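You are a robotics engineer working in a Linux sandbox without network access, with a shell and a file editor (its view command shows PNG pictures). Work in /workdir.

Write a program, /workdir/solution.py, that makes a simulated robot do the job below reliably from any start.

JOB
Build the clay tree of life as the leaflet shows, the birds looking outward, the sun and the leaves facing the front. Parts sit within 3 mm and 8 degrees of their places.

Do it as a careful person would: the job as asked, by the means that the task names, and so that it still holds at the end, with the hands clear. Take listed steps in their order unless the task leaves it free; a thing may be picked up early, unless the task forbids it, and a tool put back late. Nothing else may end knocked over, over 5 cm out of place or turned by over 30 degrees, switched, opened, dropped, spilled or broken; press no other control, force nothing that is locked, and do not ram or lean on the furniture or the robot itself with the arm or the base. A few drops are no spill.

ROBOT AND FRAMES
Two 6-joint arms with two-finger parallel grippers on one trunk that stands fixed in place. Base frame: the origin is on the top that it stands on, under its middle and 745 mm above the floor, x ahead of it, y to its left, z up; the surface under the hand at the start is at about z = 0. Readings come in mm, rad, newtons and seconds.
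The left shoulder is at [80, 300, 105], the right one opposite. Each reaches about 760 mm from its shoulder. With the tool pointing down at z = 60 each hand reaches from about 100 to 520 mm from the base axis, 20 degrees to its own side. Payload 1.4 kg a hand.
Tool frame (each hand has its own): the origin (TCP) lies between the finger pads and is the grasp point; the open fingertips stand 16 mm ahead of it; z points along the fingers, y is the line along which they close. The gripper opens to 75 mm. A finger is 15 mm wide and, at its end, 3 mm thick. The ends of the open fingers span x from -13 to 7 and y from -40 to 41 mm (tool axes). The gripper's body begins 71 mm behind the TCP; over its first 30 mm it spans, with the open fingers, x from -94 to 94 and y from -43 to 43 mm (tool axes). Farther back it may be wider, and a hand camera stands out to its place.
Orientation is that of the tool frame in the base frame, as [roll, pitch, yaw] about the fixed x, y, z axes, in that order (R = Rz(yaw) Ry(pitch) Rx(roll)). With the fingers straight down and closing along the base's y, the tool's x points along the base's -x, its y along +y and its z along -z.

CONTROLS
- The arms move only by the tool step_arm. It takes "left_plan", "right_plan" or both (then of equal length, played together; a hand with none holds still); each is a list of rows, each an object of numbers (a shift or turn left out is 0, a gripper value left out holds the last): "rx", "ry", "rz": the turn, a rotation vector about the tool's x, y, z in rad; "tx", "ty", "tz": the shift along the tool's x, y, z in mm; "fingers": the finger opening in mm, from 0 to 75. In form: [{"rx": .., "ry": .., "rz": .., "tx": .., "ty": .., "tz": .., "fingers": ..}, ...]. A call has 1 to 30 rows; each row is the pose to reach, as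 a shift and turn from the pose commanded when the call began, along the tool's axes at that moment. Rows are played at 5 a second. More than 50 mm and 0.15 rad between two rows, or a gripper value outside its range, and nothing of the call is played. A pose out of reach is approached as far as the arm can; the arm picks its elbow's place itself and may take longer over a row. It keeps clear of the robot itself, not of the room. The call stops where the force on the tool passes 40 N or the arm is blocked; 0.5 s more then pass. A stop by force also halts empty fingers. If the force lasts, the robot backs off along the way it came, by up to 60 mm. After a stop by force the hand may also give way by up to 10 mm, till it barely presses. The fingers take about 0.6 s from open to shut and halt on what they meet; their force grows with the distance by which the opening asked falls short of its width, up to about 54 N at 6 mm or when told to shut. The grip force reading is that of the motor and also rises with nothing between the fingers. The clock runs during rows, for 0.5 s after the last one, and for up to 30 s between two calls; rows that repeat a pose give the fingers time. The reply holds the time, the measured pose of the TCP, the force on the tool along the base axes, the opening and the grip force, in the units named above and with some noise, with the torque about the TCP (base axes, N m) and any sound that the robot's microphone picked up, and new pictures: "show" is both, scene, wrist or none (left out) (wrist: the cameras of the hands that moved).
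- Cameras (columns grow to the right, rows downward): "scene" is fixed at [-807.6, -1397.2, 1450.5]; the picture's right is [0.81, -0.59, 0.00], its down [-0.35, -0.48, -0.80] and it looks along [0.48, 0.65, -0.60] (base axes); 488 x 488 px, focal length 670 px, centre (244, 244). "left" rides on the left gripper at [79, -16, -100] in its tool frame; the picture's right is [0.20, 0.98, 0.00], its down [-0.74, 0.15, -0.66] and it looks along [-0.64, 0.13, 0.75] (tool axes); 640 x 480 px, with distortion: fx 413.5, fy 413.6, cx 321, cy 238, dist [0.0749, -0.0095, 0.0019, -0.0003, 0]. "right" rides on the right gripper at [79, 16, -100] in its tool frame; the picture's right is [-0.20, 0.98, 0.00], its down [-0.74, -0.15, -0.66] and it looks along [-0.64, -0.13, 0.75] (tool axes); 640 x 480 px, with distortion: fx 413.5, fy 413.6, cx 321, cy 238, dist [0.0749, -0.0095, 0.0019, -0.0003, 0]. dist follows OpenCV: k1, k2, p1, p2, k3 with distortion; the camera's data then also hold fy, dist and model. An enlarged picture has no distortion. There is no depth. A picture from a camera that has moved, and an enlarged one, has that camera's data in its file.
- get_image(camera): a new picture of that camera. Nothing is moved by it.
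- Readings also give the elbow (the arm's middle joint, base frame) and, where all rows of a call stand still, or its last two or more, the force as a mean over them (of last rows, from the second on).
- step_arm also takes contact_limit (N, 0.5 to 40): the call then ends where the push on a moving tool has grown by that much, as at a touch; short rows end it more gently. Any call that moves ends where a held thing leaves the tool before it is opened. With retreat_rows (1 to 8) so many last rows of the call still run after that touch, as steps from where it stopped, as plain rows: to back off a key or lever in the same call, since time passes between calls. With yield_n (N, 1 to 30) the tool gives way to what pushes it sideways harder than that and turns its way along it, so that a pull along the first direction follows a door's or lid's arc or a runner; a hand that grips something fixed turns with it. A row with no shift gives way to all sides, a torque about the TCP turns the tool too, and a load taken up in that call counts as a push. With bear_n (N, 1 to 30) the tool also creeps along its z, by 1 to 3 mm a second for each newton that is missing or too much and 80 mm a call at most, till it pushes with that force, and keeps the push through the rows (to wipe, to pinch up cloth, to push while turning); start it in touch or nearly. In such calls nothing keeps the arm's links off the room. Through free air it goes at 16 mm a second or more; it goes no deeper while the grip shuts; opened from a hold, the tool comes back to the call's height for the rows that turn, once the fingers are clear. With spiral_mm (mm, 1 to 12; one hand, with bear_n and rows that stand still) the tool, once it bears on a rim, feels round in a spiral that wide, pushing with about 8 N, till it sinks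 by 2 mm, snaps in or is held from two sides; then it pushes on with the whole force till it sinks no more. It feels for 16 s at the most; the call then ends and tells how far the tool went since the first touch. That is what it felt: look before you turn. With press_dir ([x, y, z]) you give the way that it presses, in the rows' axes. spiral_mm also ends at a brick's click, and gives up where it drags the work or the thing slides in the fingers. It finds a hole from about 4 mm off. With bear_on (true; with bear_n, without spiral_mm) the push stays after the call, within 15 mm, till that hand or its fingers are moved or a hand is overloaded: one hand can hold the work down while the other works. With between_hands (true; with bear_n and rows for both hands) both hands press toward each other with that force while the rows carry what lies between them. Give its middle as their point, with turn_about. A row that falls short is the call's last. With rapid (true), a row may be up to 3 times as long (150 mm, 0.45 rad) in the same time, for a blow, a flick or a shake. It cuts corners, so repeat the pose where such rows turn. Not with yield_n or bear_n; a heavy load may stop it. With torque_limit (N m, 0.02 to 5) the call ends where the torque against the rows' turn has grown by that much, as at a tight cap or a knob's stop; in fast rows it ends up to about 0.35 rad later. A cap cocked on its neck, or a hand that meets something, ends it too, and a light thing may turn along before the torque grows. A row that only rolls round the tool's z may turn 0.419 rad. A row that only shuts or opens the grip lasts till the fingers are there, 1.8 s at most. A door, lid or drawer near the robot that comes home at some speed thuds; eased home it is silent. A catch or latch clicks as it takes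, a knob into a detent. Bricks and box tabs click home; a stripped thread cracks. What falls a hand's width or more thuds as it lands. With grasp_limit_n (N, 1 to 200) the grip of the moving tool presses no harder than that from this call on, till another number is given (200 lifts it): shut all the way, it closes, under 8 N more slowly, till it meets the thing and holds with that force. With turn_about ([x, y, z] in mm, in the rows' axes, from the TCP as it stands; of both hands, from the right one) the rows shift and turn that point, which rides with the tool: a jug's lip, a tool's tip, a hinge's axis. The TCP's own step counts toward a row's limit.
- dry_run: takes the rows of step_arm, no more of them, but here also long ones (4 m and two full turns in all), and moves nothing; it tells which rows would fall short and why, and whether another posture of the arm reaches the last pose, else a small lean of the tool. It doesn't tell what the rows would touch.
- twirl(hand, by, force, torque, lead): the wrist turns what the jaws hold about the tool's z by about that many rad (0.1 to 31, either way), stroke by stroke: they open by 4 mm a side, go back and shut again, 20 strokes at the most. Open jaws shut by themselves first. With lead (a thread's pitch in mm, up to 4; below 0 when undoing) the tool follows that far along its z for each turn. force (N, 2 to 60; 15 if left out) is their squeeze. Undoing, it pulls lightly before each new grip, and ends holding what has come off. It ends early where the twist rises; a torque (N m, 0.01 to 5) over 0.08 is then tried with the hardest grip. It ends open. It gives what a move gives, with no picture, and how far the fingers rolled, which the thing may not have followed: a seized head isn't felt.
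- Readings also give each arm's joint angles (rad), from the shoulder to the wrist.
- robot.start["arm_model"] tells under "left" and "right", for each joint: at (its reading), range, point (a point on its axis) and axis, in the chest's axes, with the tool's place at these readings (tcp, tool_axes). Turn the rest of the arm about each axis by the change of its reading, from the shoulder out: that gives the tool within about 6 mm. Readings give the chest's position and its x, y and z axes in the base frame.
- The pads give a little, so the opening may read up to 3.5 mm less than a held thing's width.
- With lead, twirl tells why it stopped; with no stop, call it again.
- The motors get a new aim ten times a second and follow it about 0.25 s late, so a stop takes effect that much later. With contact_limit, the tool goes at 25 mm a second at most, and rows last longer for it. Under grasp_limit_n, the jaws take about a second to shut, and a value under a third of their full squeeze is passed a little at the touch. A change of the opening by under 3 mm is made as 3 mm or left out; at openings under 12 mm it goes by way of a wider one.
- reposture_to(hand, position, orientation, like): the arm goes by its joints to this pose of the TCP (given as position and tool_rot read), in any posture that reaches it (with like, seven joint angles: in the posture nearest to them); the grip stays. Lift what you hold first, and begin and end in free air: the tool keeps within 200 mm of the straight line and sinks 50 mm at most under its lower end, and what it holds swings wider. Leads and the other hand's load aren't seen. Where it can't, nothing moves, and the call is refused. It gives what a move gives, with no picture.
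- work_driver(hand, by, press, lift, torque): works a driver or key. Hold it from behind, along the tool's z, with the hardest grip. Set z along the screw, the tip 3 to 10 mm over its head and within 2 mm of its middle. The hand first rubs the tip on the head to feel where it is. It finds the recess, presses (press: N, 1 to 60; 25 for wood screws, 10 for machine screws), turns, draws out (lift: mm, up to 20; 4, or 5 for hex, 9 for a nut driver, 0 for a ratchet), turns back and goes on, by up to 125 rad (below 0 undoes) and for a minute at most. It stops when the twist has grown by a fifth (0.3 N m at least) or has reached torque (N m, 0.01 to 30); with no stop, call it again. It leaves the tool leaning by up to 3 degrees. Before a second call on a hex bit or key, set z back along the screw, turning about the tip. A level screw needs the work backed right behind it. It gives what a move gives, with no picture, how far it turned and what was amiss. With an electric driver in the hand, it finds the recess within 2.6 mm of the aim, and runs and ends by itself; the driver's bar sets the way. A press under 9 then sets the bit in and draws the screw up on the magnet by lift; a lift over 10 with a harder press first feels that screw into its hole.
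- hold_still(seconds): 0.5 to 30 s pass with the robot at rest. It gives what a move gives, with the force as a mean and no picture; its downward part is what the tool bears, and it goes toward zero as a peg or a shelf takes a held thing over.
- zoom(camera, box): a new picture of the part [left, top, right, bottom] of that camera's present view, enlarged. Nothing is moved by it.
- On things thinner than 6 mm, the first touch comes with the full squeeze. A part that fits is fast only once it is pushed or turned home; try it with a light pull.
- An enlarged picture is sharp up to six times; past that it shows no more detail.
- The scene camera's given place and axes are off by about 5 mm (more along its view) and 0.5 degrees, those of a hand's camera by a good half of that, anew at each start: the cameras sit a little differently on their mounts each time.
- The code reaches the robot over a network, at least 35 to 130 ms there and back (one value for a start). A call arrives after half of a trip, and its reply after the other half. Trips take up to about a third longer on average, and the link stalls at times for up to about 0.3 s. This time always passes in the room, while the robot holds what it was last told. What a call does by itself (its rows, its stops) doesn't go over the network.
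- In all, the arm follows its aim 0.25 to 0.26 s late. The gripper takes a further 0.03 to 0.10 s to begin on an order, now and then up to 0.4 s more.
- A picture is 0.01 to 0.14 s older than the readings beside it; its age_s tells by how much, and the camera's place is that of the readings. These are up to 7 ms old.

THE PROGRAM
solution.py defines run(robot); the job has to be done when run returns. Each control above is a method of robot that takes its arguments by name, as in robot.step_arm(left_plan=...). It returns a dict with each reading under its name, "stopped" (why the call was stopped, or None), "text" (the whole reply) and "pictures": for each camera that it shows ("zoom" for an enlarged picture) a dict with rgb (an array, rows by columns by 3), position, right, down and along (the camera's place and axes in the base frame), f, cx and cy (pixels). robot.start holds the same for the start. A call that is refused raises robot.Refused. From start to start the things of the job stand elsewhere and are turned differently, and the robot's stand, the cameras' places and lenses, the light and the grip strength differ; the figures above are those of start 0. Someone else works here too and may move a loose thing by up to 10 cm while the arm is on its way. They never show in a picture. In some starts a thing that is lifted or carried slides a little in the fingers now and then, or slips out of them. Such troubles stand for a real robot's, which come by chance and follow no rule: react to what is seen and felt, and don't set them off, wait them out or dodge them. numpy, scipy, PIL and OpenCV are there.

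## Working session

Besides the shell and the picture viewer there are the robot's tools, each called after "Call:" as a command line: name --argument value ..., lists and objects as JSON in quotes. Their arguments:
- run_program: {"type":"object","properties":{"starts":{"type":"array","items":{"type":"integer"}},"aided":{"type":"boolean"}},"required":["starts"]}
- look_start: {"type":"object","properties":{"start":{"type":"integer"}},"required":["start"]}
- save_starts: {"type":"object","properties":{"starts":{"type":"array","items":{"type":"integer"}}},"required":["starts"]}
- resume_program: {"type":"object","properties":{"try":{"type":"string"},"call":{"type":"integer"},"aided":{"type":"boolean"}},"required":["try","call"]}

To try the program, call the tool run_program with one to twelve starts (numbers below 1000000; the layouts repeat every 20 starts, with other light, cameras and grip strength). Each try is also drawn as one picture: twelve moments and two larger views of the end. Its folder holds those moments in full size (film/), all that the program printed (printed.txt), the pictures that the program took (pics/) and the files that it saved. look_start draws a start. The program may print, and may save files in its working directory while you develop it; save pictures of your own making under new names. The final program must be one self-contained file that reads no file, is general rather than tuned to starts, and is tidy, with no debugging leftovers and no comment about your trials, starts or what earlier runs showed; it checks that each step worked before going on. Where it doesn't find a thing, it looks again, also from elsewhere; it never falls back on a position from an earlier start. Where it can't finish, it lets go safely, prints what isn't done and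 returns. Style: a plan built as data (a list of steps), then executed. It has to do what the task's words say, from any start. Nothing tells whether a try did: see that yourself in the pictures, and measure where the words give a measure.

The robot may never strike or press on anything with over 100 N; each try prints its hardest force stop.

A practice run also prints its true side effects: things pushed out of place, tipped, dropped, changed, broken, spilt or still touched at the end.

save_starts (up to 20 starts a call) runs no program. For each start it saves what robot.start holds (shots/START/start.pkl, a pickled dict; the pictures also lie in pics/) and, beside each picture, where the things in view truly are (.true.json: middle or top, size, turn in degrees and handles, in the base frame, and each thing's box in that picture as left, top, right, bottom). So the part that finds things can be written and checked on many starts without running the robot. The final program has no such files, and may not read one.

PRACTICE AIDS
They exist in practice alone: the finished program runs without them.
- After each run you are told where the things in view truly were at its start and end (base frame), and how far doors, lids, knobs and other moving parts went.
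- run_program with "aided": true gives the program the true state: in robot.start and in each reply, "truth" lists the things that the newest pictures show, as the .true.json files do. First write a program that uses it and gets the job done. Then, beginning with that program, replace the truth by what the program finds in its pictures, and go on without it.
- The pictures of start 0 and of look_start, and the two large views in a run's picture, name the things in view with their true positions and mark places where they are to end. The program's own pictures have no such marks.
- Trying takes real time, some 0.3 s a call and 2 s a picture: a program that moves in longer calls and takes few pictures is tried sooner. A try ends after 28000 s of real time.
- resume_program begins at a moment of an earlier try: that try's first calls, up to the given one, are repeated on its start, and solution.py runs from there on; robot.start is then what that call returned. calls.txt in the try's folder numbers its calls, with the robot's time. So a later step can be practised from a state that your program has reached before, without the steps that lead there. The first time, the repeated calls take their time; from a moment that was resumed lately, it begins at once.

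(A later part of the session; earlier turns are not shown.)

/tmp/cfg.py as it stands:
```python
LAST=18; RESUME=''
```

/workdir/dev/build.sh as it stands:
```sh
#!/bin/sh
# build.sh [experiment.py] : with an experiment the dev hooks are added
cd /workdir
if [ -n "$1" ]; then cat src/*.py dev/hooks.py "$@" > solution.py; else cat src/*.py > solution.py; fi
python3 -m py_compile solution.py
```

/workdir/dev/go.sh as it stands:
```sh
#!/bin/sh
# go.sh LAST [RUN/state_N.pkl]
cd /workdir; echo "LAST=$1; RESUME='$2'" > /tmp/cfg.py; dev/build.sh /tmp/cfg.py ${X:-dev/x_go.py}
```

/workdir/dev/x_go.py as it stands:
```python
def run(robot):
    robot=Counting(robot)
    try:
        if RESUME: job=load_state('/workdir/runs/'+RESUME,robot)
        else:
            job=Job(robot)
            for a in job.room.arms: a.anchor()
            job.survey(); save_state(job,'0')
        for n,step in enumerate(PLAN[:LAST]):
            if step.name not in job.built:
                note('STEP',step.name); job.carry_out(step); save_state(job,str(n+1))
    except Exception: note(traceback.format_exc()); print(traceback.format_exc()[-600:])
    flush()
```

```bash
cd /workdir && cat src/b_mesh.py src/c_models.py src/d_vision.py
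```

```text
# --------------------------------------------------------------------------- shapes of the things

COLOURS = dict(
    orange=(175, 80, 35), pink=(190, 62, 120), yellow=(200, 155, 35), green=(62, 125, 42), lime=(135, 160, 50),
    red=(175, 48, 48), blue=(52, 82, 175), purple=(88, 50, 130), teal=(38, 112, 125), white=(185, 183, 180),
    clay=(165, 85, 58), wood=(145, 112, 68), gold=(180, 125, 28), dark=(40, 36, 34))
COLOUR_NAMES = list(COLOURS)


def skin(rings, colour):
    """Triangles over a stack of closed rings of points; colour is one name, or one for each band."""
    rings = np.asarray(rings, float)
    count, n = rings.shape[:2]
    k, i = (a.ravel() for a in np.meshgrid(np.arange(count - 1), np.arange(n), indexing='ij'))
    a, b = k * n + i, k * n + (i + 1) % n
    names = [colour] * (count - 1) if isinstance(colour, str) else colour
    paint = np.array([COLOUR_NAMES.index(name) for name in names])[k]
    return rings.reshape(-1, 3), np.r_[np.c_[a, b, b + n], np.c_[a, b + n, a + n]], np.r_[paint, paint]


def lathe(colour, sides, profile, at=(0, 0, 0), axis=Z, phase=0, petals=0):
    """A turned body. The profile runs (radius, height[, ripple]) from the bottom over the outside to the top."""
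    t = (np.arange(sides) + phase) * 2 * np.pi / sides
    rings = []
    for r, z, *ripple in profile:
        r = r + sum(ripple) * np.cos(petals * t)
        rings.append(np.c_[r * np.cos(t), r * np.sin(t), np.full(sides, z)])
    return skin(np.array(rings) @ turn_onto(Z, axis).T + at, colour)


def slab(colour, corners, half, bevel, at=(0, 0, 0), mirror=False):
    """A convex plate that faces x, with corners (y, z) running from +y over the top, and eased edges."""
    c = np.array(corners, float)
    if mirror:
        c = np.r_[c, (c * [-1, 1])[::-1]]
    out = unit(np.roll(c, -1, 0) - c) @ [[0, -1], [1, 0]]
    mitre = out + np.roll(out, 1, 0)
    inner = c - bevel * mitre / (mitre * out).sum(1, keepdims=True)
    middle = np.tile(c.mean(0), (len(c), 1))
    layers = [(middle, -half), (inner, -half), (c, bevel - half), (c, half - bevel), (inner, half), (middle, half)]
    return skin(np.array([np.c_[np.full(len(c), x), ring] for ring, x in layers]) + at, colour)


def block(colour, layers, at=(0, 0, 0)):
    """An upright bar from layers (half length in x, half length in y, cut off the corners, height)."""
    signs = np.array([(1, 1), (1, 1), (-1, 1), (-1, 1), (-1, -1), (-1, -1), (1, -1), (1, -1)])
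    cuts = np.array([(0, 1), (1, 0), (1, 0), (0, 1)] * 2)
    return skin([np.c_[signs * ([a, b] - cuts * cut), np.full(8, z)] + at for a, b, cut, z in layers], colour)


def hub(colour, sides, profile, hole):
    """A turned body with a square hole through it."""
    t = np.arange(sides) * 2 * np.pi / sides
    circle = np.c_[np.cos(t), np.sin(t)]
    square = hole * circle / np.abs(circle).max(1, keepdims=True)
    layers = [(square, profile[0][1])] + [(r * circle, z) for r, z in profile] + [(square, profile[-1][1])]
    return skin([np.c_[ring, np.full(sides, z)] for ring, z in layers + layers[:1]], colour)


def branch(colour, radius, path, sides=12):
    """A round limb along a path of (y, z)."""
    path = np.c_[np.zeros(len(path)), path]
    legs = unit(np.diff(path, axis=0))
    along = unit(np.r_[legs[:1], legs[:-1] + legs[1:], legs[-1:]])
    t = np.arange(sides)[:, None] * 2 * np.pi / sides
    rings = [p + radius * (np.cos(t) * X + np.sin(t) * np.cross(a, X)) for p, a in zip(path, along)]
    return skin([np.tile(path[0], (sides, 1))] + rings + [np.tile(path[-1], (sides, 1))], colour)


def knob(colour, at, radius):
    profile = [(0, -1), (.4, -1), (1, -.25), (1, .25), (.4, 1), (0, 1)]
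    return lathe(colour, 8, np.array(profile) * radius, at)


def around(count, solid, axis=Z, centre=(0, 0, 0)):
    """Copies of a solid, evenly spaced round an axis."""
    points, faces, paint = solid
    return merge([((points - centre) @ turn(axis * 2 * np.pi * k / count).T + centre, faces, paint)
                  for k in range(count)])


def merge(solids):
    starts = np.cumsum([0] + [len(s[0]) for s in solids])
    return (np.concatenate([s[0] for s in solids]), np.concatenate([s[1] + k for s, k in zip(solids, starts)]),
            np.concatenate([s[2] for s in solids]))


def thinned(points, spacing):
    return points[np.unique(np.floor(points / spacing), axis=0, return_index=True)[1]]


class Shape:
    """A coloured triangle mesh that knows which of its edges show from a viewpoint."""

    def __init__(self, *solids):
        self.points, faces, paint = merge(solids)
        a, b, c = self.points[faces].transpose(1, 0, 2)
        normals = np.cross(b - a, c - a)
        real = np.linalg.norm(normals, axis=1) > 1e-6
        self.faces, self.paint, self.normals = faces[real], paint[real], unit(normals[real])
        _, first, same = np.unique(self.points.round(4) + 0.0, axis=0, return_index=True, return_inverse=True)
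        ends = np.sort(first[same.ravel()][self.faces[:, [0, 1, 1, 2, 2, 0]].reshape(-1, 2)], axis=1)
        order = np.lexsort(ends.T)
        pair = np.flatnonzero((ends[order[:-1]] == ends[order[1:]]).all(1))
        self.edges = ends[order[pair]]
        self.sides = np.c_[order[pair], order[pair + 1]] // 3
        left, right = self.sides.T
        self.sharp = ((self.normals[left] * self.normals[right]).sum(1) < .6) | (self.paint[left] != self.paint[right])

    def scatter(self, count):
        """Points strewn evenly over the surface, and the face of each."""
        a, b, c = self.points[self.faces].transpose(1, 0, 2)
        area = np.cumsum(length(np.cross(b - a, c - a)))
        k = np.searchsorted(area, (np.arange(count) + .5) / count * area[-1])
        u, v = np.sort(np.outer(np.arange(count), [.754878, .569840]) % 1).T[..., None]
        return a[k] * u + b[k] * (v - u) + c[k] * (1 - v), k

    @cached_property
    def volume(self):
        a, b, c = self.points[self.faces].transpose(1, 0, 2)
        return (np.cross(a, b) * c).sum() / 6

    @cached_property
    def cloud(self):
        """Points about 3 mm apart all over the surface."""
        return thinned(np.r_[self.points, self.scatter(30000)[0]], 3)

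    def facing(self, eye):
        return ((eye - self.points[self.faces[:, 0]]) * self.normals).sum(1) > 0

    def drawn_edges(self, eye):
        front = self.facing(eye)[self.sides]
        return np.flatnonzero((front[:, 0] != front[:, 1]) | (front.all(1) & self.sharp))


RACK_TOP = 16


def hole(radius, at):
    return lathe('dark', 16, [(0, 0), (radius, 0), (radius, .05), (0, .05)], at)


def rack(radius):
    """The piece of a rack that belongs to one of its holes."""
    return Shape(block('wood', [(0, 0, 0, 0), (15, 30, 0, 0), (15, 30, 0, RACK_TOP), (0, 0, 0, RACK_TOP)]),
                 hole(radius, RACK_TOP * Z))


def peg():
    return lathe('wood', 12, [(0, -14), (2.0, -14), (3.0, -12.5), (3.0, 0), (0, 0)])


def flower(petals, heart):
    return Shape(
        peg(), lathe('green', 16, [(0, 0), (6.5, 0), (6.5, 8.2), (8.7, 12), (0, 12)]),
        lathe(petals, 48, [(0, 12), (9.4, 12, .7), (15.1, 17, 1.3), (16.2, 25, 1.5), (12.2, 27, 1.1), (5, 24.5, .4),
                           (0, 24.5)], petals=8),
        lathe(heart, 8, [(0, 24), (5.1, 24), (5.1, 26.6), (2, 29.6), (0, 29.6)]))


def socket(y, z):
    body = lathe(['white'] * 6 + ['dark'] * 2, 20, [(0, -20.8), (8.2, -20.8), (12.5, -15.8), (12.5, -2), (11, 0),
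                                                    (4.3, 0), (3.3, -1), (3.3, -15), (0, -15)], (0, y, z))
    return merge([body, knob('pink', (11.8, y, z - 10), 2.8), knob('pink', (-11.8, y, z - 10), 2.8)])


def bough(sockets, limbs, dots):
    half = [socket(y, z) for y, z in sockets] + [branch('teal', 7.3, path) for path in limbs]
    half += [knob('yellow', (x, y, z), 2.3) for y, z in dots for x in (-6.8, 6.8)]
    return Shape(hub('teal', 24, [(16, 0), (19, 4), (19, 18), (16, 22)], 7.45), around(2, merge(half)))


def make_shapes():
    return {
        'peg rack': rack(3.5),
        'candle rack': rack(8),
        'trunk': Shape(
            block('clay', [(0, 0, 0, 0), (52.4, 65, 0, 0), (52.4, 65, 0, 22), (0, 0, 0, 22)], (-2.5, 0, 0)),
            hole(3.4, (-34, 40, 22)), hole(3.4, (-34, -40, 22)),
            *[slab(colour, [(6.3, 4.3), (0, 17.2), (-6.3, 4.3)], .1, .01, (-54.9, 13.85 * (4 - k), 0))
              for k, colour in enumerate(['white', 'teal', 'yellow'] * 3)],
            lathe('teal', 24, [(0, 22), (28, 22), (18, 37), (16, 46), (21, 60), (0, 60)]),
            around(10, knob('white', (0, 18.2, 43.2), 2.85)),
            block('wood', [(7, 7, 1.2, 60), (7, 7, 1.2, 161), (5.8, 5.8, 1.2, 162), (0, 0, 0, 162)])),
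        'long bough': bough([(55, 22), (100, 32), (148, 52)],
                            [[(17, 11), (45, 10)], [(65, 10), (77.7, 10), (88.5, 20.2)],
                             [(110, 20), (123.8, 20.4), (136, 40)]], [(30, 12), (77.7, 11), (124, 21)]),
        'short bough': bough([(50, 28), (94, 46)],
                             [[(17, 11), (27.6, 10.5), (38.5, 16)], [(60, 16), (72, 16.3), (82.3, 34)]],
                             [(27.7, 12), (72, 17)]),
        'bead': Shape(lathe(['purple'] * 3 + ['gold'] + ['purple'] * 5, 24, [
            (10.5, 0), (16, 0), (14.7, 5.5), (21, 18), (21, 22), (14.7, 34.5), (16, 40), (10.5, 40), (10.5, 20),
            (10.5, 0)])),
        'sun': Shape(
            lathe('gold', 20, [(0, 0), (15.5, 0), (19, 4), (19, 17.3), (15.5, 21.7), (7.3, 28.3), (0, 28.3)]),
            lathe('gold', 24, [(0, -7.5), (10, -6.6), (20.1, -4), (20.1, 4), (10, 6.6), (0, 7.5)], (0, 0, 47.2), X),
            around(12, block('orange', [(2.9, 4.7, 0, 66), (2.9, .1, 0, 76), (0, 0, 0, 76)]), X, (0, 0, 47.2)),
            *[lathe('dark', 12, [(0, -7.3), (2, -7.3), (2, -3), (0, -3)], (0, y, 51.1), X) for y in (5.4, -5.4)]),
        'holder': Shape(peg(), lathe('orange', 24, [
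            (0, 0), (6.5, 0), (9.1, 3.0), (17, 8), (17, 10), (12, 10), (12.5, 22), (9, 22), (7.4, 19.2), (7.4, 9),
            (0, 9)])),
        'candle': Shape(lathe('white', 16, [(0, 0), (6.0, 0), (7, 1.0), (7, 70.5), (3, 76.5), (0, 76.5)]),
                        lathe('white', 6, [(0, 76.5), (.7, 76.5), (.7, 83.5), (0, 83.5)])),
        'pink flower': flower('pink', 'yellow'),
        'yellow flower': flower('yellow', 'pink'),
        'pear': Shape(peg(), lathe('lime', 16, [(0, 0), (6.0, 0), (12.1, 7.0), (12.1, 15.7), (7.1, 23.6), (5.2, 29),
                                                (2.5, 30), (0, 30)]),
                      lathe('dark', 6, [(0, 30), (1, 30), (1, 34), (0, 34)])),
        'apple': Shape(peg(), lathe('red', 16, [(0, 0), (6.1, 0), (13, 7.0), (13.1, 18.3), (8.1, 24.4), (0, 24.4)]),
                       lathe('dark', 6, [(0, 24.4), (1, 24.4), (1, 27.8), (0, 27.8)])),
        'leaf': Shape(
            peg(), lathe('green', 16, [(0, 0), (7, 0), (6, 6), (0, 6)]),
            slab('green', [(4.3, 5), (11.2, 15.9), (11.8, 18.3), (10.6, 20.5), (.7, 34.8), (-.8, 34.8), (-8.8, 23),
                           (-10.5, 18.2), (-9.8, 13.1), (-4.4, 5)], 3.7, .8),
            slab('white', [(.75, 6.1), (.75, 29.3), (-.75, 29.3), (-.75, 6.1)], .1, .01, (-4.4, 0, 0))),
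        'bird': Shape(
            peg(), lathe('yellow', 16, [(0, 0), (7, 0), (5.4, 8), (0, 8)]),
            lathe('blue', 16, [(0, -15), (4.6, -15), (8.3, -11), (10, -5), (10, 0), (9.2, 5), (6.5, 11), (3.4, 17),
                               (0, 17)], (0, 0, 16.2), unit([0, 10, -2])),
            lathe('blue', 12, [(0, -6.6), (2.9, -6.6), (7.1, -1.9), (7.1, 1.9), (2.9, 6.6), (0, 6.6)], (0, -12.1, 29.1)),
            lathe('yellow', 8, [(0, 0), (2.6, 0), (.4, 7.3), (0, 7.3)], (0, -19, 29.1), -Y),
            slab('pink', [(16, 14.6), (27.9, 24.2), (22, 32.9), (11.7, 20.2)], 2.8, .2),
            *[slab('white', [(11.8, 17.2), (-4.3, 18.7), (-5.8, 16.5), (-3.7, 13.1), (-.6, 11.7)], .9, .2, (x, 0, 0))
              for x in (9.9, -9.9)],
            *[knob('dark', (x, -14.2, 31.2), 1.15) for x in (6.5, -6.5)]),
    }


SHAPES = make_shapes()


# --------------------------------------------------------------------------- seeing

PALETTE = np.array(list(COLOURS.values()), np.float32)
DARK, WHITE, WOOD = map(COLOUR_NAMES.index, ('dark', 'white', 'wood'))
UNKNOWN = -1
WHOLE = (np.zeros(3), np.inf)


def camera_of(data):
    return Pose.from_axes(data['position'], [data['right'], data['down'], data['along']])


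class Picture:
    """An undistorted picture with the place of the camera that took it."""

    def __init__(self, rgb, focal, centre, camera):
        some = rgb[::4, ::4].reshape(-1, 3).astype(float)
        greys = some[(np.ptp(some, axis=1) < .22 * some.max(1)) & (some.mean(1) > 85)]
        grey = np.median(greys, 0) if len(greys) > .03 * len(some) else np.full(3, 140.)
        self.rgb = (rgb * (grey.mean() / grey)).astype(np.float32)
        self.focal, self.centre, self.camera = np.array(focal, float), np.array(centre, float), camera
        self.size = np.array(rgb.shape[1::-1])
        self.blurred, self.hands = {}, []     # hands: the (shape, pose in the camera's frame) that hide part of the view

    @classmethod
    def of(cls, data, camera):
        rgb, focal, centre = data['rgb'], (data['f'], data.get('fy', data['f'])), (data['cx'], data['cy'])
        if 'dist' in data:
            lens = np.array([[focal[0], 0, centre[0] - .5], [0, focal[1], centre[1] - .5], [0, 0, 1]])
            maps = cv2.initUndistortRectifyMap(lens, np.array(data['dist'], float), None, lens, rgb.shape[1::-1],
                                               cv2.CV_32FC1)
            rgb = cv2.remap(rgb, *maps, cv2.INTER_CUBIC, borderMode=cv2.BORDER_REPLICATE)
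        return cls(rgb, focal, centre, camera)

    def taken_from(self, camera):
        twin = copy(self)
        twin.camera = camera
        return twin

    def pixels(self, local):
        """Where points of the camera's frame show."""
        return self.centre + self.focal * local[..., :2] / np.maximum(local[..., 2:], 1)

    def project(self, points):
        return self.pixels(self.camera.inverse()(points))

    def rays(self, uv):
        flat = (np.asarray(uv, float) - self.centre) / self.focal
        return np.concatenate([flat, np.ones_like(flat[..., :1])], -1)

    def on_level(self, uv, height):
        ray = self.rays(uv) @ self.camera.R.T
        return self.camera.p + ray * (height - self.camera.p[2]) / np.minimum(ray[..., 2:], -1e-3)

    def holds(self, uv, margin=0):
        return ((uv > margin) & (uv < self.size - margin)).all(-1)

    @cached_property
    def uncovered(self):
        """A mask of the pixels that no hand covers."""
        mask = np.ones(self.size[::-1], np.uint8)
        for shape, place in self.hands:
            corners = place(shape.points)[shape.faces]
            for triangle in self.pixels(corners[corners[..., 2].min(1) > 5]):
                cv2.fillConvexPoly(mask, triangle.astype(np.int32), 0)
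        return cv2.erode(mask, np.ones((7, 7), np.uint8), borderValue=0) > 0

    def shows(self, points):
        u, v = np.clip(self.project(points), 0, self.size - 1).astype(int).T
        return self.uncovered[v, u]

    def sample(self, uv, blur):
        if blur not in self.blurred:
            self.blurred[blur] = cv2.GaussianBlur(self.rgb, (0, 0), blur)
        return cv2.remap(self.blurred[blur], (uv - .5).astype(np.float32), None, cv2.INTER_LINEAR,
                         borderMode=cv2.BORDER_REPLICATE)


def likeness(rgb, paint):
    """How well colours agree with paints (indices that broadcast), whatever the shading: 0 to 1."""
    def split(colour):
        level = colour.mean(-1)
        chroma = (colour - level[..., None]) / (level[..., None] + 8)
        return level, chroma, np.sqrt((chroma ** 2).sum(-1)) + 1e-6

    level, chroma, strength = split(rgb)
    _, wanted, wanted_strength = split(PALETTE[paint])
    hue = (chroma * wanted).sum(-1) / (strength * wanted_strength)
    coloured = np.exp((hue - 1) / .045) * np.clip(strength / wanted_strength * 2.5 - .5, 0, 1)
    white = np.clip(2 - strength / .2, 0, 1) * np.clip(level / 30 - 1.5, 0, 1)
    dark = np.clip(3 - level / 55, 0, 1)
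    return np.where(paint == DARK, dark, np.where(paint == WHITE, white, coloured))


def cast(picture, things, uv):
    """Depth and face of the nearest of some (shape, pose) at each pixel."""
    depth, face = np.full(len(uv), np.inf), np.full(len(uv), UNKNOWN)
    for shape, pose in things:
        seen = picture.camera.inverse() * pose
        local = seen(shape.points)
        flat = picture.pixels(local)
        if (flat.min(0) > uv.max(0)).any() or (flat.max(0) < uv.min(0)).any():
            continue
        front = np.flatnonzero(shape.facing(seen.inverse().p) & (local[shape.faces, 2].min(1) > 5))
        corners = flat[shape.faces[front]]
        low, high = corners.min(1), corners.max(1)
        near = ((high > uv.min(0)) & (low < uv.max(0))).all(1)
        front, corners, low, high = front[near], corners[near], low[near], high[near]
        i, k = np.nonzero((uv[:, :1] >= low[:, 0]) & (uv[:, :1] <= high[:, 0])
                          & (uv[:, 1:] >= low[:, 1]) & (uv[:, 1:] <= high[:, 1]))
        d = corners[k] - uv[i, None]
        w = d[:, [1, 2, 0], 0] * d[:, [2, 0, 1], 1] - d[:, [1, 2, 0], 1] * d[:, [2, 0, 1], 0]
        inside = (w <= 0).all(1) & (w.sum(1) < -1e-9)
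        i, k, w = i[inside], front[k[inside]], w[inside]
        z = w.sum(1) / (w / local[shape.faces[k], 2]).sum(1)
        np.minimum.at(depth, i, z)
        nearest = z <= depth[i]
        face[i[nearest]] = k[nearest]
    return depth, face


class Outline:
    """Points on the edges of a shape that a picture should show, with the paint on both their sides.

    focus is a sphere (centre in the shape's frame, radius) beyond which edges are left out.
    """

    def __init__(self, picture, shape, pose, others=(), focus=WHOLE, count=500):
        seen = picture.camera.inverse() * pose
        ends = shape.edges[shape.drawn_edges(seen.inverse().p)]
        local = seen(shape.points[ends])
        flat = picture.pixels(local)
        span = length(flat[:, 1] - flat[:, 0])
        span *= (local[..., 2].min(1) > 20) & (flat.max(1) > 0).all(1) & (flat.min(1) < picture.size).all(1)
        span *= length(np.clip(focus[0], shape.points[ends].min(1), shape.points[ends].max(1)) - focus[0]) < focus[1]
        total = np.cumsum(span)
        marks = np.arange(.5, total[-1], max(total[-1] / (2 * count), 1.5))
        k = np.searchsorted(total, marks)
        self.ends, self.share = ends[k], ((total[k] - marks) / span[k])[:, None]
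        self.points = shape.points[self.ends[:, 0]] * (1 - self.share) + shape.points[self.ends[:, 1]] * self.share
        self.normal = unit(flat[k, 1] - flat[k, 0]) @ [[0, -1], [1, 0]]
        self.uv = picture.pixels(seen(self.points))
        self.paint = self.glare = np.zeros((len(k), 2), int)
        self.keep(picture.holds(self.uv, 5) & (length(self.points - focus[0]) < focus[1]))
        if not len(self.uv):
            return
        probes = self.uv + self.normal * np.array([-.02, .02, -2, 2])[:, None, None]
        depth, face = (a.reshape(4, -1) for a in cast(picture, [(shape, pose)], probes.reshape(-1, 2)))
        z = seen(self.points)[:, 2]
        shown = depth[:2].max(0) > z - .25
        probes = self.uv + self.normal * np.array([-4, 4])[:, None, None]
        screens = [*others, *((hand, picture.camera * place) for hand, place in picture.hands)]
        shown &= cast(picture, screens, probes.reshape(-1, 2))[0].reshape(2, -1).min(0) > z - 3
        face = face[2:].T
        self.paint = np.where(face >= 0, shape.paint[face], UNKNOWN)
        grazing = (shape.normals[face] * unit(seen.inverse().p - self.points)[:, None]).sum(-1)
        self.glare = (face >= 0) * (shape.normals[face] @ pose.R[2] > .6) * np.clip(3.2 - 5 * grazing, 0, .7)
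        self.keep(shown & (self.paint.max(1) >= 0))

    def keep(self, which):
        for name in ('ends', 'share', 'points', 'normal', 'uv', 'paint', 'glare'):
            setattr(self, name, getattr(self, name)[which])

    @property
    def weight(self):
        """Creases within one paint show only where the light favours them."""
        return np.where(self.paint[:, 0] == self.paint[:, 1], .3, 1)

    def agreement(self, before, after):
        """How well the colours on the two sides of candidate edges suit each point."""
        paint = self.paint[:, None]
        like = [likeness(rgb, paint.max(2) * (paint[..., k] < 0) + paint[..., k] * (paint[..., k] >= 0))
                for k, rgb in enumerate((before, after))]
        like = [np.maximum(a, self.glare[:, None, k] * np.clip(rgb.mean(-1) / 30 - 3, 0, 1))     # tops mirror the light
                for k, (a, rgb) in enumerate(zip(like, (before, after)))]
        plain = np.isin(paint.max(2), (WHITE, DARK))
        like = [np.where(paint[..., k] >= 0, .05 + .95 * a, 1 - np.where(plain, 0, .7) * a) for k, a in enumerate(like)]
        return like[0] * like[1]


def contrast(a, b):
    return np.sqrt(((a - b) ** 2).sum(-1)) / (a.mean(-1) + b.mean(-1) + 60)


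def best_shift(picture, outline, reach):
    """The shift in the picture, within reach pixels, that lays an outline best on what is there."""
    step = max(reach / 14, 1.0)
    u, v = np.meshgrid(*[np.arange(-reach, reach + .1, step)] * 2)
    shifts = np.c_[u.ravel(), v.ravel()]
    outline.keep(slice(None, None, len(outline.uv) // 160 + 1))
    gap = outline.normal[:, None] * (1 + step)
    before, after = (picture.sample(outline.uv[:, None] + shifts + side * gap, round(step * .5, 1)) for side in (-1, 1))
    score = outline.weight @ (np.tanh(contrast(before, after) / .12) * outline.agreement(before, after))
    return shifts[np.argmax(score * (1 - .1 * (shifts ** 2).sum(1) / reach ** 2))]


def find_edges(picture, outline, reach):
    """For each point of an outline: how far along its normal the edge is, and how surely."""
    steps = np.arange(-int(reach) - 4, int(reach) + 5)
    line = outline.uv[:, None] + outline.normal[:, None] * steps[:, None]
    along = (outline.normal @ [[0, 1], [-1, 0]])[:, None]
    rgb = sum(picture.sample(line + k * along, .7) for k in (-1, 0, 1)) / 3
    slope = np.sqrt(((rgb[:, 2:] - rgb[:, :-2]) ** 2).sum(-1))[:, 1:-1]
    left, middle, right = slope[:, :-2], slope[:, 1:-1], slope[:, 2:]
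    before, after = rgb[:, :-6], rgb[:, 6:]
    strength = np.tanh(contrast(rgb[:, 1:-5], rgb[:, 5:-1]) / .09) * outline.agreement(before, after)
    strength *= (middle >= left) & (middle > right) & picture.holds(line[:, 3:-3], 3)
    offset = steps[3:-3] + .5 * (left - right) / np.minimum(left - 2 * middle + right, -1e-6)
    best = (np.arange(len(rgb)), np.argmax(strength * np.exp(-.5 * (steps[3:-3] / reach) ** 2), 1))
    return np.clip(offset[best], -reach - 1, reach + 1), strength[best] * outline.weight


def edge_slopes(picture, outline, pose, pivot):
    """How the points of an outline move along their normals as the thing shifts, and turns about a point of it."""
    local = picture.camera.inverse()(pose(outline.points))
    n = outline.normal * picture.focal / local[:, 2:]
    push = np.c_[n, -(n * local[:, :2]).sum(1) / local[:, 2]] @ picture.camera.R.T
    return np.c_[push, np.cross((outline.points - pivot) @ pose.R.T, push)]


class Fit:
    """The pose in which a shape agrees best with some pictures.

    spread holds the doubt about the guess: mm along, then degrees about, the world's axes.
    score tells what share of the outline was found where it belongs; count, how many points were in view.
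    """

    def __init__(self, pictures, shape, guess, spread, others=(), search=4.0, focus=WHOLE):
        self.pose, self.score, self.count, self.scores = guess, 0.0, 0, np.zeros(len(pictures))
        prior, pivot = np.diag(1 / np.r_[spread[:3], np.radians(spread[3:])] ** 2), focus[0]

        def outlines():
            return [Outline(picture, shape, self.pose, others, focus) for picture in pictures]

        if search:
            self.shift_into_place(pictures, outlines(), search, prior[:3, :3])
        for reach in (9, 6, 4, 3, 2):
            used = [(k, p, o) for k, (p, o) in enumerate(zip(pictures, outlines())) if len(o.uv) > 8]
            if not used:
                return
            offset, sure = np.concatenate([find_edges(p, o, reach) for _, p, o in used], axis=1)
            slopes = np.concatenate([edge_slopes(p, o, self.pose, pivot) for _, p, o in used])
            share = np.concatenate([np.full(len(o.uv), min(1, 60 / len(o.uv))) for *_, o in used])
            drift = np.r_[self.pose(pivot) - guess(pivot), turn_vector(self.pose.R @ guess.R.T)]
            step = np.zeros(6)
            for scale in reach * np.array([.6, .4, .3, .25, .25]):
                weighted = slopes.T * sure * share / (scale + (offset - slopes @ step) ** 2 / scale) ** 2
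                step = np.linalg.solve(weighted @ slopes + prior, weighted @ offset - prior @ drift)
            self.pose = self.pose.turned(turn(step[3:]), self.pose(pivot)).shifted(step[:3])
        found = np.minimum(sure * 2, 1) * np.exp(-.5 * ((offset - slopes @ step) / 1.2) ** 2)
        possible = np.minimum(np.concatenate([o.weight for *_, o in used]) * 2, 1)
        source = np.concatenate([np.full(len(o.uv), k) for k, _, o in used])
        self.scores = np.bincount(source, found, len(pictures)) / (np.bincount(source, possible, len(pictures)) + 3)
        self.score, self.count = found.sum() / (possible.sum() + 3), len(sure)

    def shift_into_place(self, pictures, outlines, search, prior):
        information, pull = prior.copy(), np.zeros(3)
        for picture, outline in zip(pictures, outlines):
            if len(outline.uv) > 8:
                middle = picture.camera.inverse()(self.pose(outline.points.mean(0)))
                scale = picture.focal[0] / middle[2]
                slopes = np.c_[np.eye(2), -middle[:2] / middle[2]] @ picture.camera.R.T
                information += 4 * slopes.T @ slopes
                pull += 4 * slopes.T @ best_shift(picture, outline, search * scale) / scale
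        self.pose = self.pose.shifted(np.linalg.solve(information, pull))
```

```bash
cd /workdir && cat src/d_zgrid.py src/i_find.py; cat dev/lg.sh dev/fits.py
```

```text
# --------------------------------------------------------------------------- the mat's grid as a ruler

GRID = 20.0


def grid_lines(picture):
    """Points on thin dark lines over plain grey, with the direction of the line at each."""
    soft = cv2.GaussianBlur(picture.rgb, (0, 0), 1.2)
    level = cv2.GaussianBlur(np.log(picture.rgb.mean(2) + 5), (0, 0), 1.5)
    gx, gy = (cv2.Sobel(level, cv2.CV_32F, *order) / 8 for order in ((1, 0), (0, 1)))
    xx, yy, xy = (cv2.Sobel(level, cv2.CV_32F, *order) / 4 for order in ((2, 0), (0, 2), (1, 1)))
    plain = (np.ptp(soft, axis=2) < .24 * soft.max(2)) & (soft.mean(2) > 65) & (np.hypot(gx, gy) < .035)
    plain = cv2.erode(plain.astype(np.uint8), np.ones((9, 9), np.uint8), borderValue=0) > 0
    bend = np.maximum((xx + yy) / 2 + np.hypot((xx - yy) / 2, xy), 1e-6)
    angle = .5 * np.arctan2(*(cv2.GaussianBlur(a * bend, (0, 0), 3) for a in (2 * xy, xx - yy)))
    normal = np.dstack([np.cos(angle), np.sin(angle)])
    step = -normal * ((gx * normal[..., 0] + gy * normal[..., 1]) / bend)[..., None]
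    v, u = np.nonzero(plain & (bend > .003) & (np.abs(xx + yy - bend) < .35 * bend) & (np.abs(step).max(2) < .5))
    return np.c_[u, v] + step[v, u] + .5, normal[v, u] @ [[0, 1], [-1, 0]]


def camera_over_grid(picture, tolerance):
    """The camera's pose over the grid, its x and y only to within a square; None if too little grid shows.

    tolerance is the angle (rad) by which the pose that the picture came with may be wrong.
    """
    uv, along = grid_lines(picture)
    rays = picture.rays(uv)
    low = (unit(rays) @ picture.camera.R.T)[:, 2] < -.3
    if low.sum() < 500:
        return None
    rays, planes = rays[low], unit(np.cross(rays, picture.rays(uv + along))[low])
    each, R = np.arange(len(rays)), picture.camera.R
    normals = planes @ R.T
    R = turn(-Z * np.angle(np.exp(4j * np.arctan2(normals[:, 1], normals[:, 0])).sum()) / 4) @ R
    for scale in np.geomspace(tolerance, .015, 15):
        normals = planes @ R.T
        runs = np.abs(normals[:, :2]).argmin(1)
        error, slopes = normals[each, runs], np.cross(normals, np.eye(3)[runs])
        weighted = slopes.T * np.exp(-.5 * (error / scale) ** 2)
        R = turn(-np.linalg.solve(weighted @ slopes + 1e-3 * np.eye(3), weighted @ error)) @ R
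    straight = (np.abs(error) < .04) & ((rays @ R.T)[:, 2] < -.2)
    rays, across, each = rays[straight], 1 - runs[straight], np.arange(straight.sum())

    def reach():
        directions = rays @ R.T
        return directions / -directions[:, 2:]

    heights = picture.camera.p[2] * np.exp(np.arange(-1.5, 1.5, .002 / tolerance) * tolerance)
    waves = np.exp(2j * np.pi / GRID * np.outer(heights, reach()[each, across])) @ np.eye(2)[across]
    best = np.abs(waves).sum(1).argmax()
    place = np.r_[-np.angle(waves[best]) * GRID / (2 * np.pi), heights[best]]
    for scale in np.geomspace(2, .3, 15):
        arms = reach() * place[2]
        error = wrap((place + arms)[each, across], GRID)
        slopes = np.c_[np.eye(2)[across], arms[each, across] / place[2]]
        slopes = np.c_[slopes, np.cross(arms, slopes)]
        weight = np.exp(-.5 * (error / scale) ** 2)
        step = -np.linalg.solve((slopes.T * weight) @ slopes + 1e-6 * np.eye(6), (slopes.T * weight) @ error)
        place, R = place + step[:3], turn(step[3:]) @ R
    if weight.sum() < 500 or weight.mean() < .45 or (weight @ np.eye(2)[across]).min() < 100:
        return None
    return Pose(place, R)


# --------------------------------------------------------------------------- finding the things

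CELL = np.array([4.0, 4.0, 6.0])
CORNER, CELLS = np.array([120.0, -540.0, 2.0]), (100, 282, 13)
BARE = len(COLOURS)
FOUND, CERTAIN = .36, .55      # scores of a fit


def paint_maps(picture):
    """For every second pixel: its likeness to each paint, and last to the bare mat or table."""
    rgb = cv2.resize(picture.rgb, None, fx=.5, fy=.5, interpolation=cv2.INTER_AREA)
    maps = likeness(rgb[:, :, None], np.arange(len(COLOURS)))
    bare = np.maximum(maps[..., WHITE], maps[..., WOOD] * (np.ptp(rgb, axis=2) < .62 * rgb.max(2)))
    narrow = cv2.morphologyEx(rgb[..., 2], cv2.MORPH_TOPHAT, cv2.getStructuringElement(cv2.MORPH_ELLIPSE, (17, 17)))
    maps[..., WHITE] *= np.clip(narrow / (rgb[..., 2] + 1) * 8 - .4, 0, 1)     # the mat is white too, but wide
    return np.dstack([maps, bare]).astype(np.float32)


class Volume:
    """For each cell of the space over the mat: how well all pictures agree that it has each paint."""

    def __init__(self, pictures):
        cells = (CORNER + np.moveaxis(np.indices(CELLS), 0, -1) * CELL).reshape(-1, 3)
        total, weight = np.zeros((len(cells), BARE + 1), np.float32), np.zeros(len(cells), np.float32)
        for picture in pictures:
            k = np.flatnonzero(picture.shows(cells))
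            u, v = (picture.project(cells[k]) / 2).astype(int).T
            near = np.minimum((350 / length(cells[k] - picture.camera.p)) ** 2, 1).astype(np.float32)
            total[k] += paint_maps(picture)[v, u] * near[:, None]
            weight[k] += near
        self.paints = (total / (weight[:, None] + .6)).reshape(*CELLS, -1).transpose(3, 2, 0, 1).copy()

    def places(self, shape, attitudes, count=8):
        """Where a shape, in one of some attitudes, best has its paints inside and not round it: the best poses."""
        points, faces = shape.scatter(150)
        paints, normals = shape.paint[faces], shape.normals[faces]
        probes = np.stack([points - 2 * normals, points + 9 * normals])
        useful = (cKDTree(shape.cloud).query(probes[1])[0] > 6) & ~np.isin(paints, (WOOD, DARK))
        padded, scores = np.pad(self.paints, ((0, 0), (0, 0), (50, 50), (50, 50))), []
        for attitude in attitudes:
            cells = np.round((attitude(probes[:, useful]) - CORNER * Z) / CELL).astype(int) + [50, 50, 0]
            held = ((cells[..., 2] >= 0) & (cells[..., 2] < CELLS[2])).all(0)
            inside, outside = (np.mean([padded[paint, z, x:x + CELLS[0], y:y + CELLS[1]] for paint, (x, y, z)
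                                        in zip(paints[useful][held], side[held])], 0) for side in cells)
            scores.append(inside - outside)
        best, which, found = np.max(scores, 0), np.argmax(scores, 0), []
        for _ in range(count):
            x, y = np.unravel_index(best.argmax(), best.shape)
            found.append(attitudes[which[x, y]].shifted((CORNER + CELL * [x, y, 0]) * [1, 1, 0]))
            best[max(x - 5, 0):x + 6, max(y - 5, 0):y + 6] = -1
        return found

    def bare_until(self, area, side):
        """How far the table beside an area is bare, to the right (0) or to the left (1)."""
        (near, right), (far, left) = np.clip((area - CORNER[:2]) // CELL[:2], 0, CELLS[:2]).astype(int)
        strips = (self.paints[BARE, 0, near:far] > .3).mean(0) > .6
        outward = strips[left:] if side else strips[:right][::-1]
        return area[side, 1] + (2 * side - 1) * CELL[1] * np.argmin(np.r_[outward, False])


def attitudes_of(kind):
    """The ways that a kind of thing stands at the origin."""
    spins = len(KINDS[kind].spins)
    step = np.clip(200 / length(SHAPES[kind].points[:, :2]).max(), 2, 15)
    yaws = [0] if spins > 2 else np.arange(0, 360 / spins, step)
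    return [Pose((RACK_TOP if KINDS[kind].peg else 0) * Z, about(Z, yaw)) for yaw in yaws]


def best_views(pictures, shape, pose, count=5):
    """The pictures that show a thing whole and from nearest."""
    points = pose(shape.cloud[::40])
    worth = [picture.shows(points).mean() ** 2 / length(points.mean(0) - picture.camera.p) for picture in pictures]
    return [pictures[k] for k in np.argsort(worth)[::-1][:count] if worth[k] > .3 * max(worth)]


def petal_turns(kind, pose):
    """Poses to begin fitting from: a flower is round enough to build with, but its petals show."""
    return [pose * Pose(R=about(Z, spin)) for spin in ((0, 15, -15) if 'flower' in kind else (0,))]


def fit_in(pictures, kind, pose, doubt=5.0):
    """The fit of a thing in the pictures that show it best."""
    shape, lean = SHAPES[kind], 1 if pose.tilt < 5 else 10
    return best_fit(best_views(pictures, shape, pose), shape, petal_turns(kind, pose),
                    (doubt, doubt, lean, lean, lean, 10), (), [1.6 * doubt])


def overlaps(thing, others):
    return any(cKDTree(other.cloud).query(thing.cloud[::10])[0].mean() < 7 for other in others
               if length(other.pose.p - thing.pose.p) < 200)


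def find_trunk(pictures, volume):
    """The trunk, turned so that its two holes are in front; None if it doesn't show."""
    shape = SHAPES['trunk']
    best = max((fit_in(pictures, 'trunk', pose) for pose in volume.places(shape, attitudes_of('trunk'), 2)),
               key=lambda fit: fit.score)
    if best.score < FOUND:
        return None

    def holes(pose):
        views = best_views(pictures, shape, pose, 6)
        return sum(Fit(views, shape, pose, (1, 1, .3, .1, .1, .1), search=0, focus=(np.array(step.at), 7)).score
                   for step in PLAN[:2])

    return max((best.pose * Pose(R=about(Z, yaw)) for yaw in (0, 180)), key=holes)


def find_parts(pictures, volume, wanted, known):
    """Things of the wanted kinds (kind: how many) that are none of the known ones."""
    found = []
    for kind, count in wanted.items():
        fits = []
        for pose in volume.places(SHAPES[kind], attitudes_of(kind), 30 if kind == 'candle' else 6) if count else ():
            if sum(fit.score > CERTAIN for fit in fits) < count and not overlaps(Thing(kind, pose), known + found):
                fits.append(fit_in(pictures, kind, pose))
        for fit in sorted(fits, key=lambda fit: -fit.score):
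            thing = Thing(kind, fit.pose)
            if fit.score > FOUND and sum(t.kind == kind for t in found) < count and not overlaps(thing, known + found):
                found.append(thing)
    return found


def racks_under(things):
    """The racks' pieces under the parts that stand in them, each in line with the next."""
    racked = [t for t in things if t.pose.tilt < 20 and (KINDS[t.kind].peg or t.kind == 'candle')]
    racks = []
    for thing in racked:
        line = min((t.pose.p - thing.pose.p for t in racked if t is not thing), key=length, default=Y)
        racks.append(Thing('peg rack' if KINDS[thing.kind].peg else 'candle rack',
                           Pose(thing.pose.p * [1, 1, 0], about(Z, np.degrees(np.arctan2(-line[0], line[1]))))))
    return racks


class Survey:
    """Pictures of the whole mat from both hands, which also serve to calibrate the arms."""

    SPOTS = combinations(range(205, 500, 30), range(-500, 520, 40), (0, 60)).T

    def __init__(self, room):
        self.room, self.shots = room, {arm: [] for arm in room.arms}
        self.need = {arm: np.where(self.SPOTS[:, 1] * arm.sign > -110, 1, .2) for arm in room.arms}

    def take(self, count):
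        room, low = self.room, self.room.floor
        for arm in room.arms:
            room.park(arm)
        room.floor = max([175] + [t.cloud[:, 2].max() for t in room.things if t.carrier not in room.arms])
        try:
            for arm in [arm for arm in room.arms if not arm.held]:
                self.tour(arm, count)
                room.park(arm)
        finally:
            room.floor = low

    def tour(self, arm, count):
        calibration, new = arm.calibration, not arm.calibration.samples
        for picture in self.room.tour(arm, self.SPOTS, self.need[arm], count):
            seen = camera_over_grid(picture, .1 if new else .03)
            self.shots[arm].append((picture, arm.motors, arm.play, seen))
            if seen:
                calibration.samples.append((arm.motors, arm.play, seen.p, seen.R))
        if len(calibration.samples) < 5:
            calibration.samples.clear()
            raise Setback(f"the {arm.side} camera saw too little of the mat's grid")
        if new:
            calibration.find_mount([shot[0] for shot in self.shots[arm][:5]], arm.sign)
            calibration.first_fit()
        calibration.fit()

    def pictures(self, *arms):
        """The pictures, each at its camera's place as the grid shows it, or else as the arm tells it."""
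        placed = []
        for arm in arms or self.room.arms:
            for picture, motors, play, seen in self.shots[arm]:
                camera = arm.calibration.camera(motors, play)
                shift = np.r_[wrap((seen.p - camera.p)[:2], GRID), seen.p[2] - camera.p[2]] if seen else np.full(3, np.inf)
                trusted = length(shift) < 4 and camera.angle_to(seen) < .8
                picture.camera = Pose(camera.p + shift, seen.R) if trusted else camera
                picture.hands = [(hand_shape(OPEN, arm.sign), arm.calibration.mount.inverse())]
                placed.append(picture)
        return placed

    def match_frames(self):
        """Each arm knows the grid only to within whole squares: make both see the trunk in one place."""
        left, right = (find_trunk(views, Volume(views)) for views in map(self.pictures, self.room.arms))
        if left and right:
            self.room.arms[1].calibration.slide(np.round((left.p - right.p)[:2] / GRID) * GRID)
        return bool(left and right)


#!/bin/sh
# lg.sh RUN : short log
grep -v "found\|  inch\|fit#\|  sweep\|text step_arm" /workdir/runs/$1/log.txt | cut -c1-${2:-160}
# fits.py RUN SIZE idx... : draw logged fits
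from vt import *
def shape_of(n): return SHAPES[n] if isinstance(n,str) else hand_shape(n[1],n[2])
def load_fit(L,run,i):
    e=L[i]; pics=[]
    for call,cam,hands in e['pics']:
        pe=[x for x in L if x['t']=='pic' and x['call']==call][0]; p=picture(run,pe); p.camera=Pose(*cam); p.hands=[(shape_of(n),Pose(*q)) for n,q in hands]; pics.append(p)
    return e,pics,shape_of(e['kind']),[(shape_of(n),Pose(*q)) for n,q in e['others'] if n]
if __name__=='__main__':
    run=sys.argv[1]; L=runlog(run); ims=[]
    for a in sys.argv[3:]:
        e,pics,S,others=load_fit(L,run,int(a.rstrip('wr')))
        if 'r' in a:
            f=Fit(pics,S,Pose(*e['guess']),e['spread'],others,e['search'],e['focus']); e=dict(e,pose=(f.pose.p,f.pose.R),scores=f.scores)
        for p,s in zip(pics,e['scores']): ims.append(draw(p,[(S,Pose(*e['pose']))],others,f"{a} {s:.2f}",crop='w' not in a,size=int(sys.argv[2]),focus=e['focus']))
    mont(ims,1520)
```

```bash
cd /workdir && dev/go.sh 18
```

```text
(no output)
```

Call:
run_program --starts '[0,6]' --aided true

```text
start 0: the program ran to its end; ended at 348 s after 120 calls; force stops 0; side effects: tree lower is still touched; picture: runs/014_start0/film.png
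truly, at the start (base frame, mm): tree trunk middle [330.0, 95.0, 90.0], turned -90.0 degrees; long bough middle [460.0, 315.0, 35.0], turned -90.0 degrees; trunk bead middle [330.0, 462.0, 29.0], turned -90.0 degrees; short bough middle [460.0, -260.0, 32.0], turned -90.0 degrees; clay sun middle [330.0, -342.0, 47.0], turned -90.0 degrees; clay leaf middle [330.0, 289.0, 37.0], turned -90.0 degrees; pink clay flower middle [245.0, 346.0, 33.0], turned -90.0 degrees; candle holder middle [245.0, 288.0, 29.0], turned -90.0 degrees; yellow clay flower middle [245.0, 404.0, 33.0], turned -90.0 degrees; clay bird middle [330.0, 347.0, 37.0], turned -90.0 degrees; clay leaf middle [245.0, -283.0, 37.0], turned -90.0 degrees; pink clay flower middle [330.0, -168.0, 33.0], turned -90.0 degrees; candle holder middle [330.0, -226.0, 29.0], turned -90.0 degrees; clay bird middle [245.0, -225.0, 37.0], turned -90.0 degrees; thin candle middle [245.0, -342.0, 47.0], turned -90.0 degrees; clay pear middle [330.0, 404.0, 33.0], turned -90.0 degrees
truly, at the end (base frame, mm): tree trunk middle [330.0, 95.0, 90.0], turned -90.0 degrees; long bough middle [332.0, 97.0, 209.0], turned -90.0 degrees; trunk bead middle [330.0, 462.0, 29.0], turned -90.0 degrees; short bough middle [460.0, -260.0, 32.0], turned -90.0 degrees; clay sun middle [330.0, -342.0, 47.0], turned -90.0 degrees; clay leaf middle [330.0, 289.0, 37.0], turned -90.0 degrees; pink clay flower middle [245.0, 346.0, 33.0], turned -90.0 degrees; candle holder middle [245.0, 288.0, 29.0], turned -90.0 degrees; yellow clay flower middle [245.0, 404.0, 33.0], turned -90.0 degrees; clay bird middle [330.0, 347.0, 37.0], turned -90.0 degrees; thin candle middle [245.0, 462.0, 47.0], turned -90.0 degrees; clay leaf middle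 [245.0, -283.0, 37.0], turned -90.0 degrees; pink clay flower middle [330.0, -168.0, 33.0], turned -90.0 degrees; candle holder middle [330.0, -226.0, 29.0], turned -90.0 degrees; yellow clay flower middle [245.0, -168.0, 33.0], turned -90.0 degrees; clay bird middle [245.0, -225.0, 37.0], turned -90.0 degrees
 1673, in line_up
    self.sight(5, 11)
    ~~~~~~~~~~^^^^^^^
  File "solution.py", line 1810, in g
    r=f(self,*a,**k); note(*what(self,r,*a,**k)); return r
  File "solution.py", line 1669, in sight
    self.thing.place = self.tool.inverse() * self.find_part(pictures, self.tool * self.thing.place, searches)
                                             ~~~~~~~~~~~~~~^^^^^^^^^^^^^^^^^^^^^^^^^^^^^^^^^^^^^^^^^^^^^^^^^^
  File "solution.py", line 1663, in find_part
    raise Lost(f'the {self.thing.kind} is not to be seen at its seat')
<run_path>.Lost: the long bough is not to be seen at its seat

start 6: the program ran to its end; ended at 1218 s after 435 calls; force stops 0; side effects: tree sun is still touched; picture: runs/014_start6/film.png
truly, at the start (base frame, mm): tree trunk middle [330.0, 95.0, 90.0], turned -90.0 degrees; long bough middle [460.0, 315.0, 35.0], turned -90.0 degrees; trunk bead middle [330.0, 462.0, 29.0], turned -90.0 degrees; short bough middle [460.0, -260.0, 32.0], turned -90.0 degrees; clay sun middle [330.0, -342.0, 47.0], turned -90.0 degrees; clay leaf middle [330.0, 289.0, 37.0], turned -90.0 degrees; pink clay flower middle [245.0, 346.0, 33.0], turned -90.0 degrees; candle holder middle [245.0, 288.0, 29.0], turned -90.0 degrees; yellow clay flower middle [245.0, 404.0, 33.0], turned -90.0 degrees; clay bird middle [330.0, 347.0, 37.0], turned -90.0 degrees; clay leaf middle [245.0, -283.0, 37.0], turned -90.0 degrees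; yellow clay flower middle [245.0, -168.0, 33.0], turned -90.0 degrees; thin candle middle [245.0, -342.0, 47.0], turned -90.0 degrees; clay pear middle [330.0, 404.0, 33.0], turned -90.0 degrees; clay apple middle [330.0, -284.0, 31.0], turned -90.0 degrees; teal t-shirt middle [326.0, -512.0, 36.0], its own corners (two of the hem, then the upper outer ends) [[331.0, -591.0, 5.0], [322.0, -519.0, 5.0], [424.0, -463.0, 5.0], [249.0, -567.0, 5.0]], the middle of its top edge [349.0, -428.0, 9.0], 21% lying open
truly, at the end (base frame, mm): tree trunk middle [330.0, 95.0, 90.0], turned -90.0 degrees; long bough middle [333.0, 95.0, 95.0], turned -89.0 degrees; trunk bead middle [333.0, 94.0, 111.0], turned 161.0 degrees; short bough middle [332.0, 95.0, 154.0], turned 90.0 degrees; clay sun middle [330.0, -341.0, 77.0], turned -90.0 degrees; clay leaf middle [332.0, 150.0, 101.0], turned -89.0 degrees; pink clay flower middle [331.0, 195.0, 107.0], turned -89.0 degrees; candle holder middle [330.0, 243.0, 123.0], turned -122.0 degrees; yellow clay flower middle [245.0, 404.0, 33.0], turned -90.0 degrees; clay bird middle [330.0, 347.0, 37.0], turned -90.0 degrees; thin candle middle [245.0, 462.0, 47.0], turned -90.0 degrees; clay leaf middle [334.0, 41.0, 101.0], turned -90.0 degrees; pink clay flower middle [335.0, -5.0, 107.0], turned -90.0 degrees; candle holder middle [336.0, -53.0, 123.0], turned -10.0 degrees; yellow clay flower middle [245.0, -168.0, 33.0], turned -90.0 degrees; clay bird middle [245.0, -225.0, 37.0], turned -90.0 degrees
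what(self,r,*a,**k)); return r
  File "solution.py", line 935, in sweep
    self.run_through(np.vstack([aims + lead, aims[-1] + lead[-1], aims[-1] + lead[-1], aims[-1]]), fingers)
    ~~~~~~~~~~~~~~~~^^^^^^^^^^^^^^^^^^^^^^^^^^^^^^^^^^^^^^^^^^^^^^^^^^^^^^^^^^^^^^^^^^^^^^^^^^^^^^^^^^^^^^^
  File "solution.py", line 908, in run_through
    self.send(self.chain.forward(chunk)[0], fingers)
    ~~~~~~~~~^^^^^^^^^^^^^^^^^^^^^^^^^^^^^^^^^^^^^^^
  File "solution.py", line 898, in send
    raise Setback(f'the {self.side} arm fell short of its aim')
<run_path>.Setback: the left arm fell short of its aim
```

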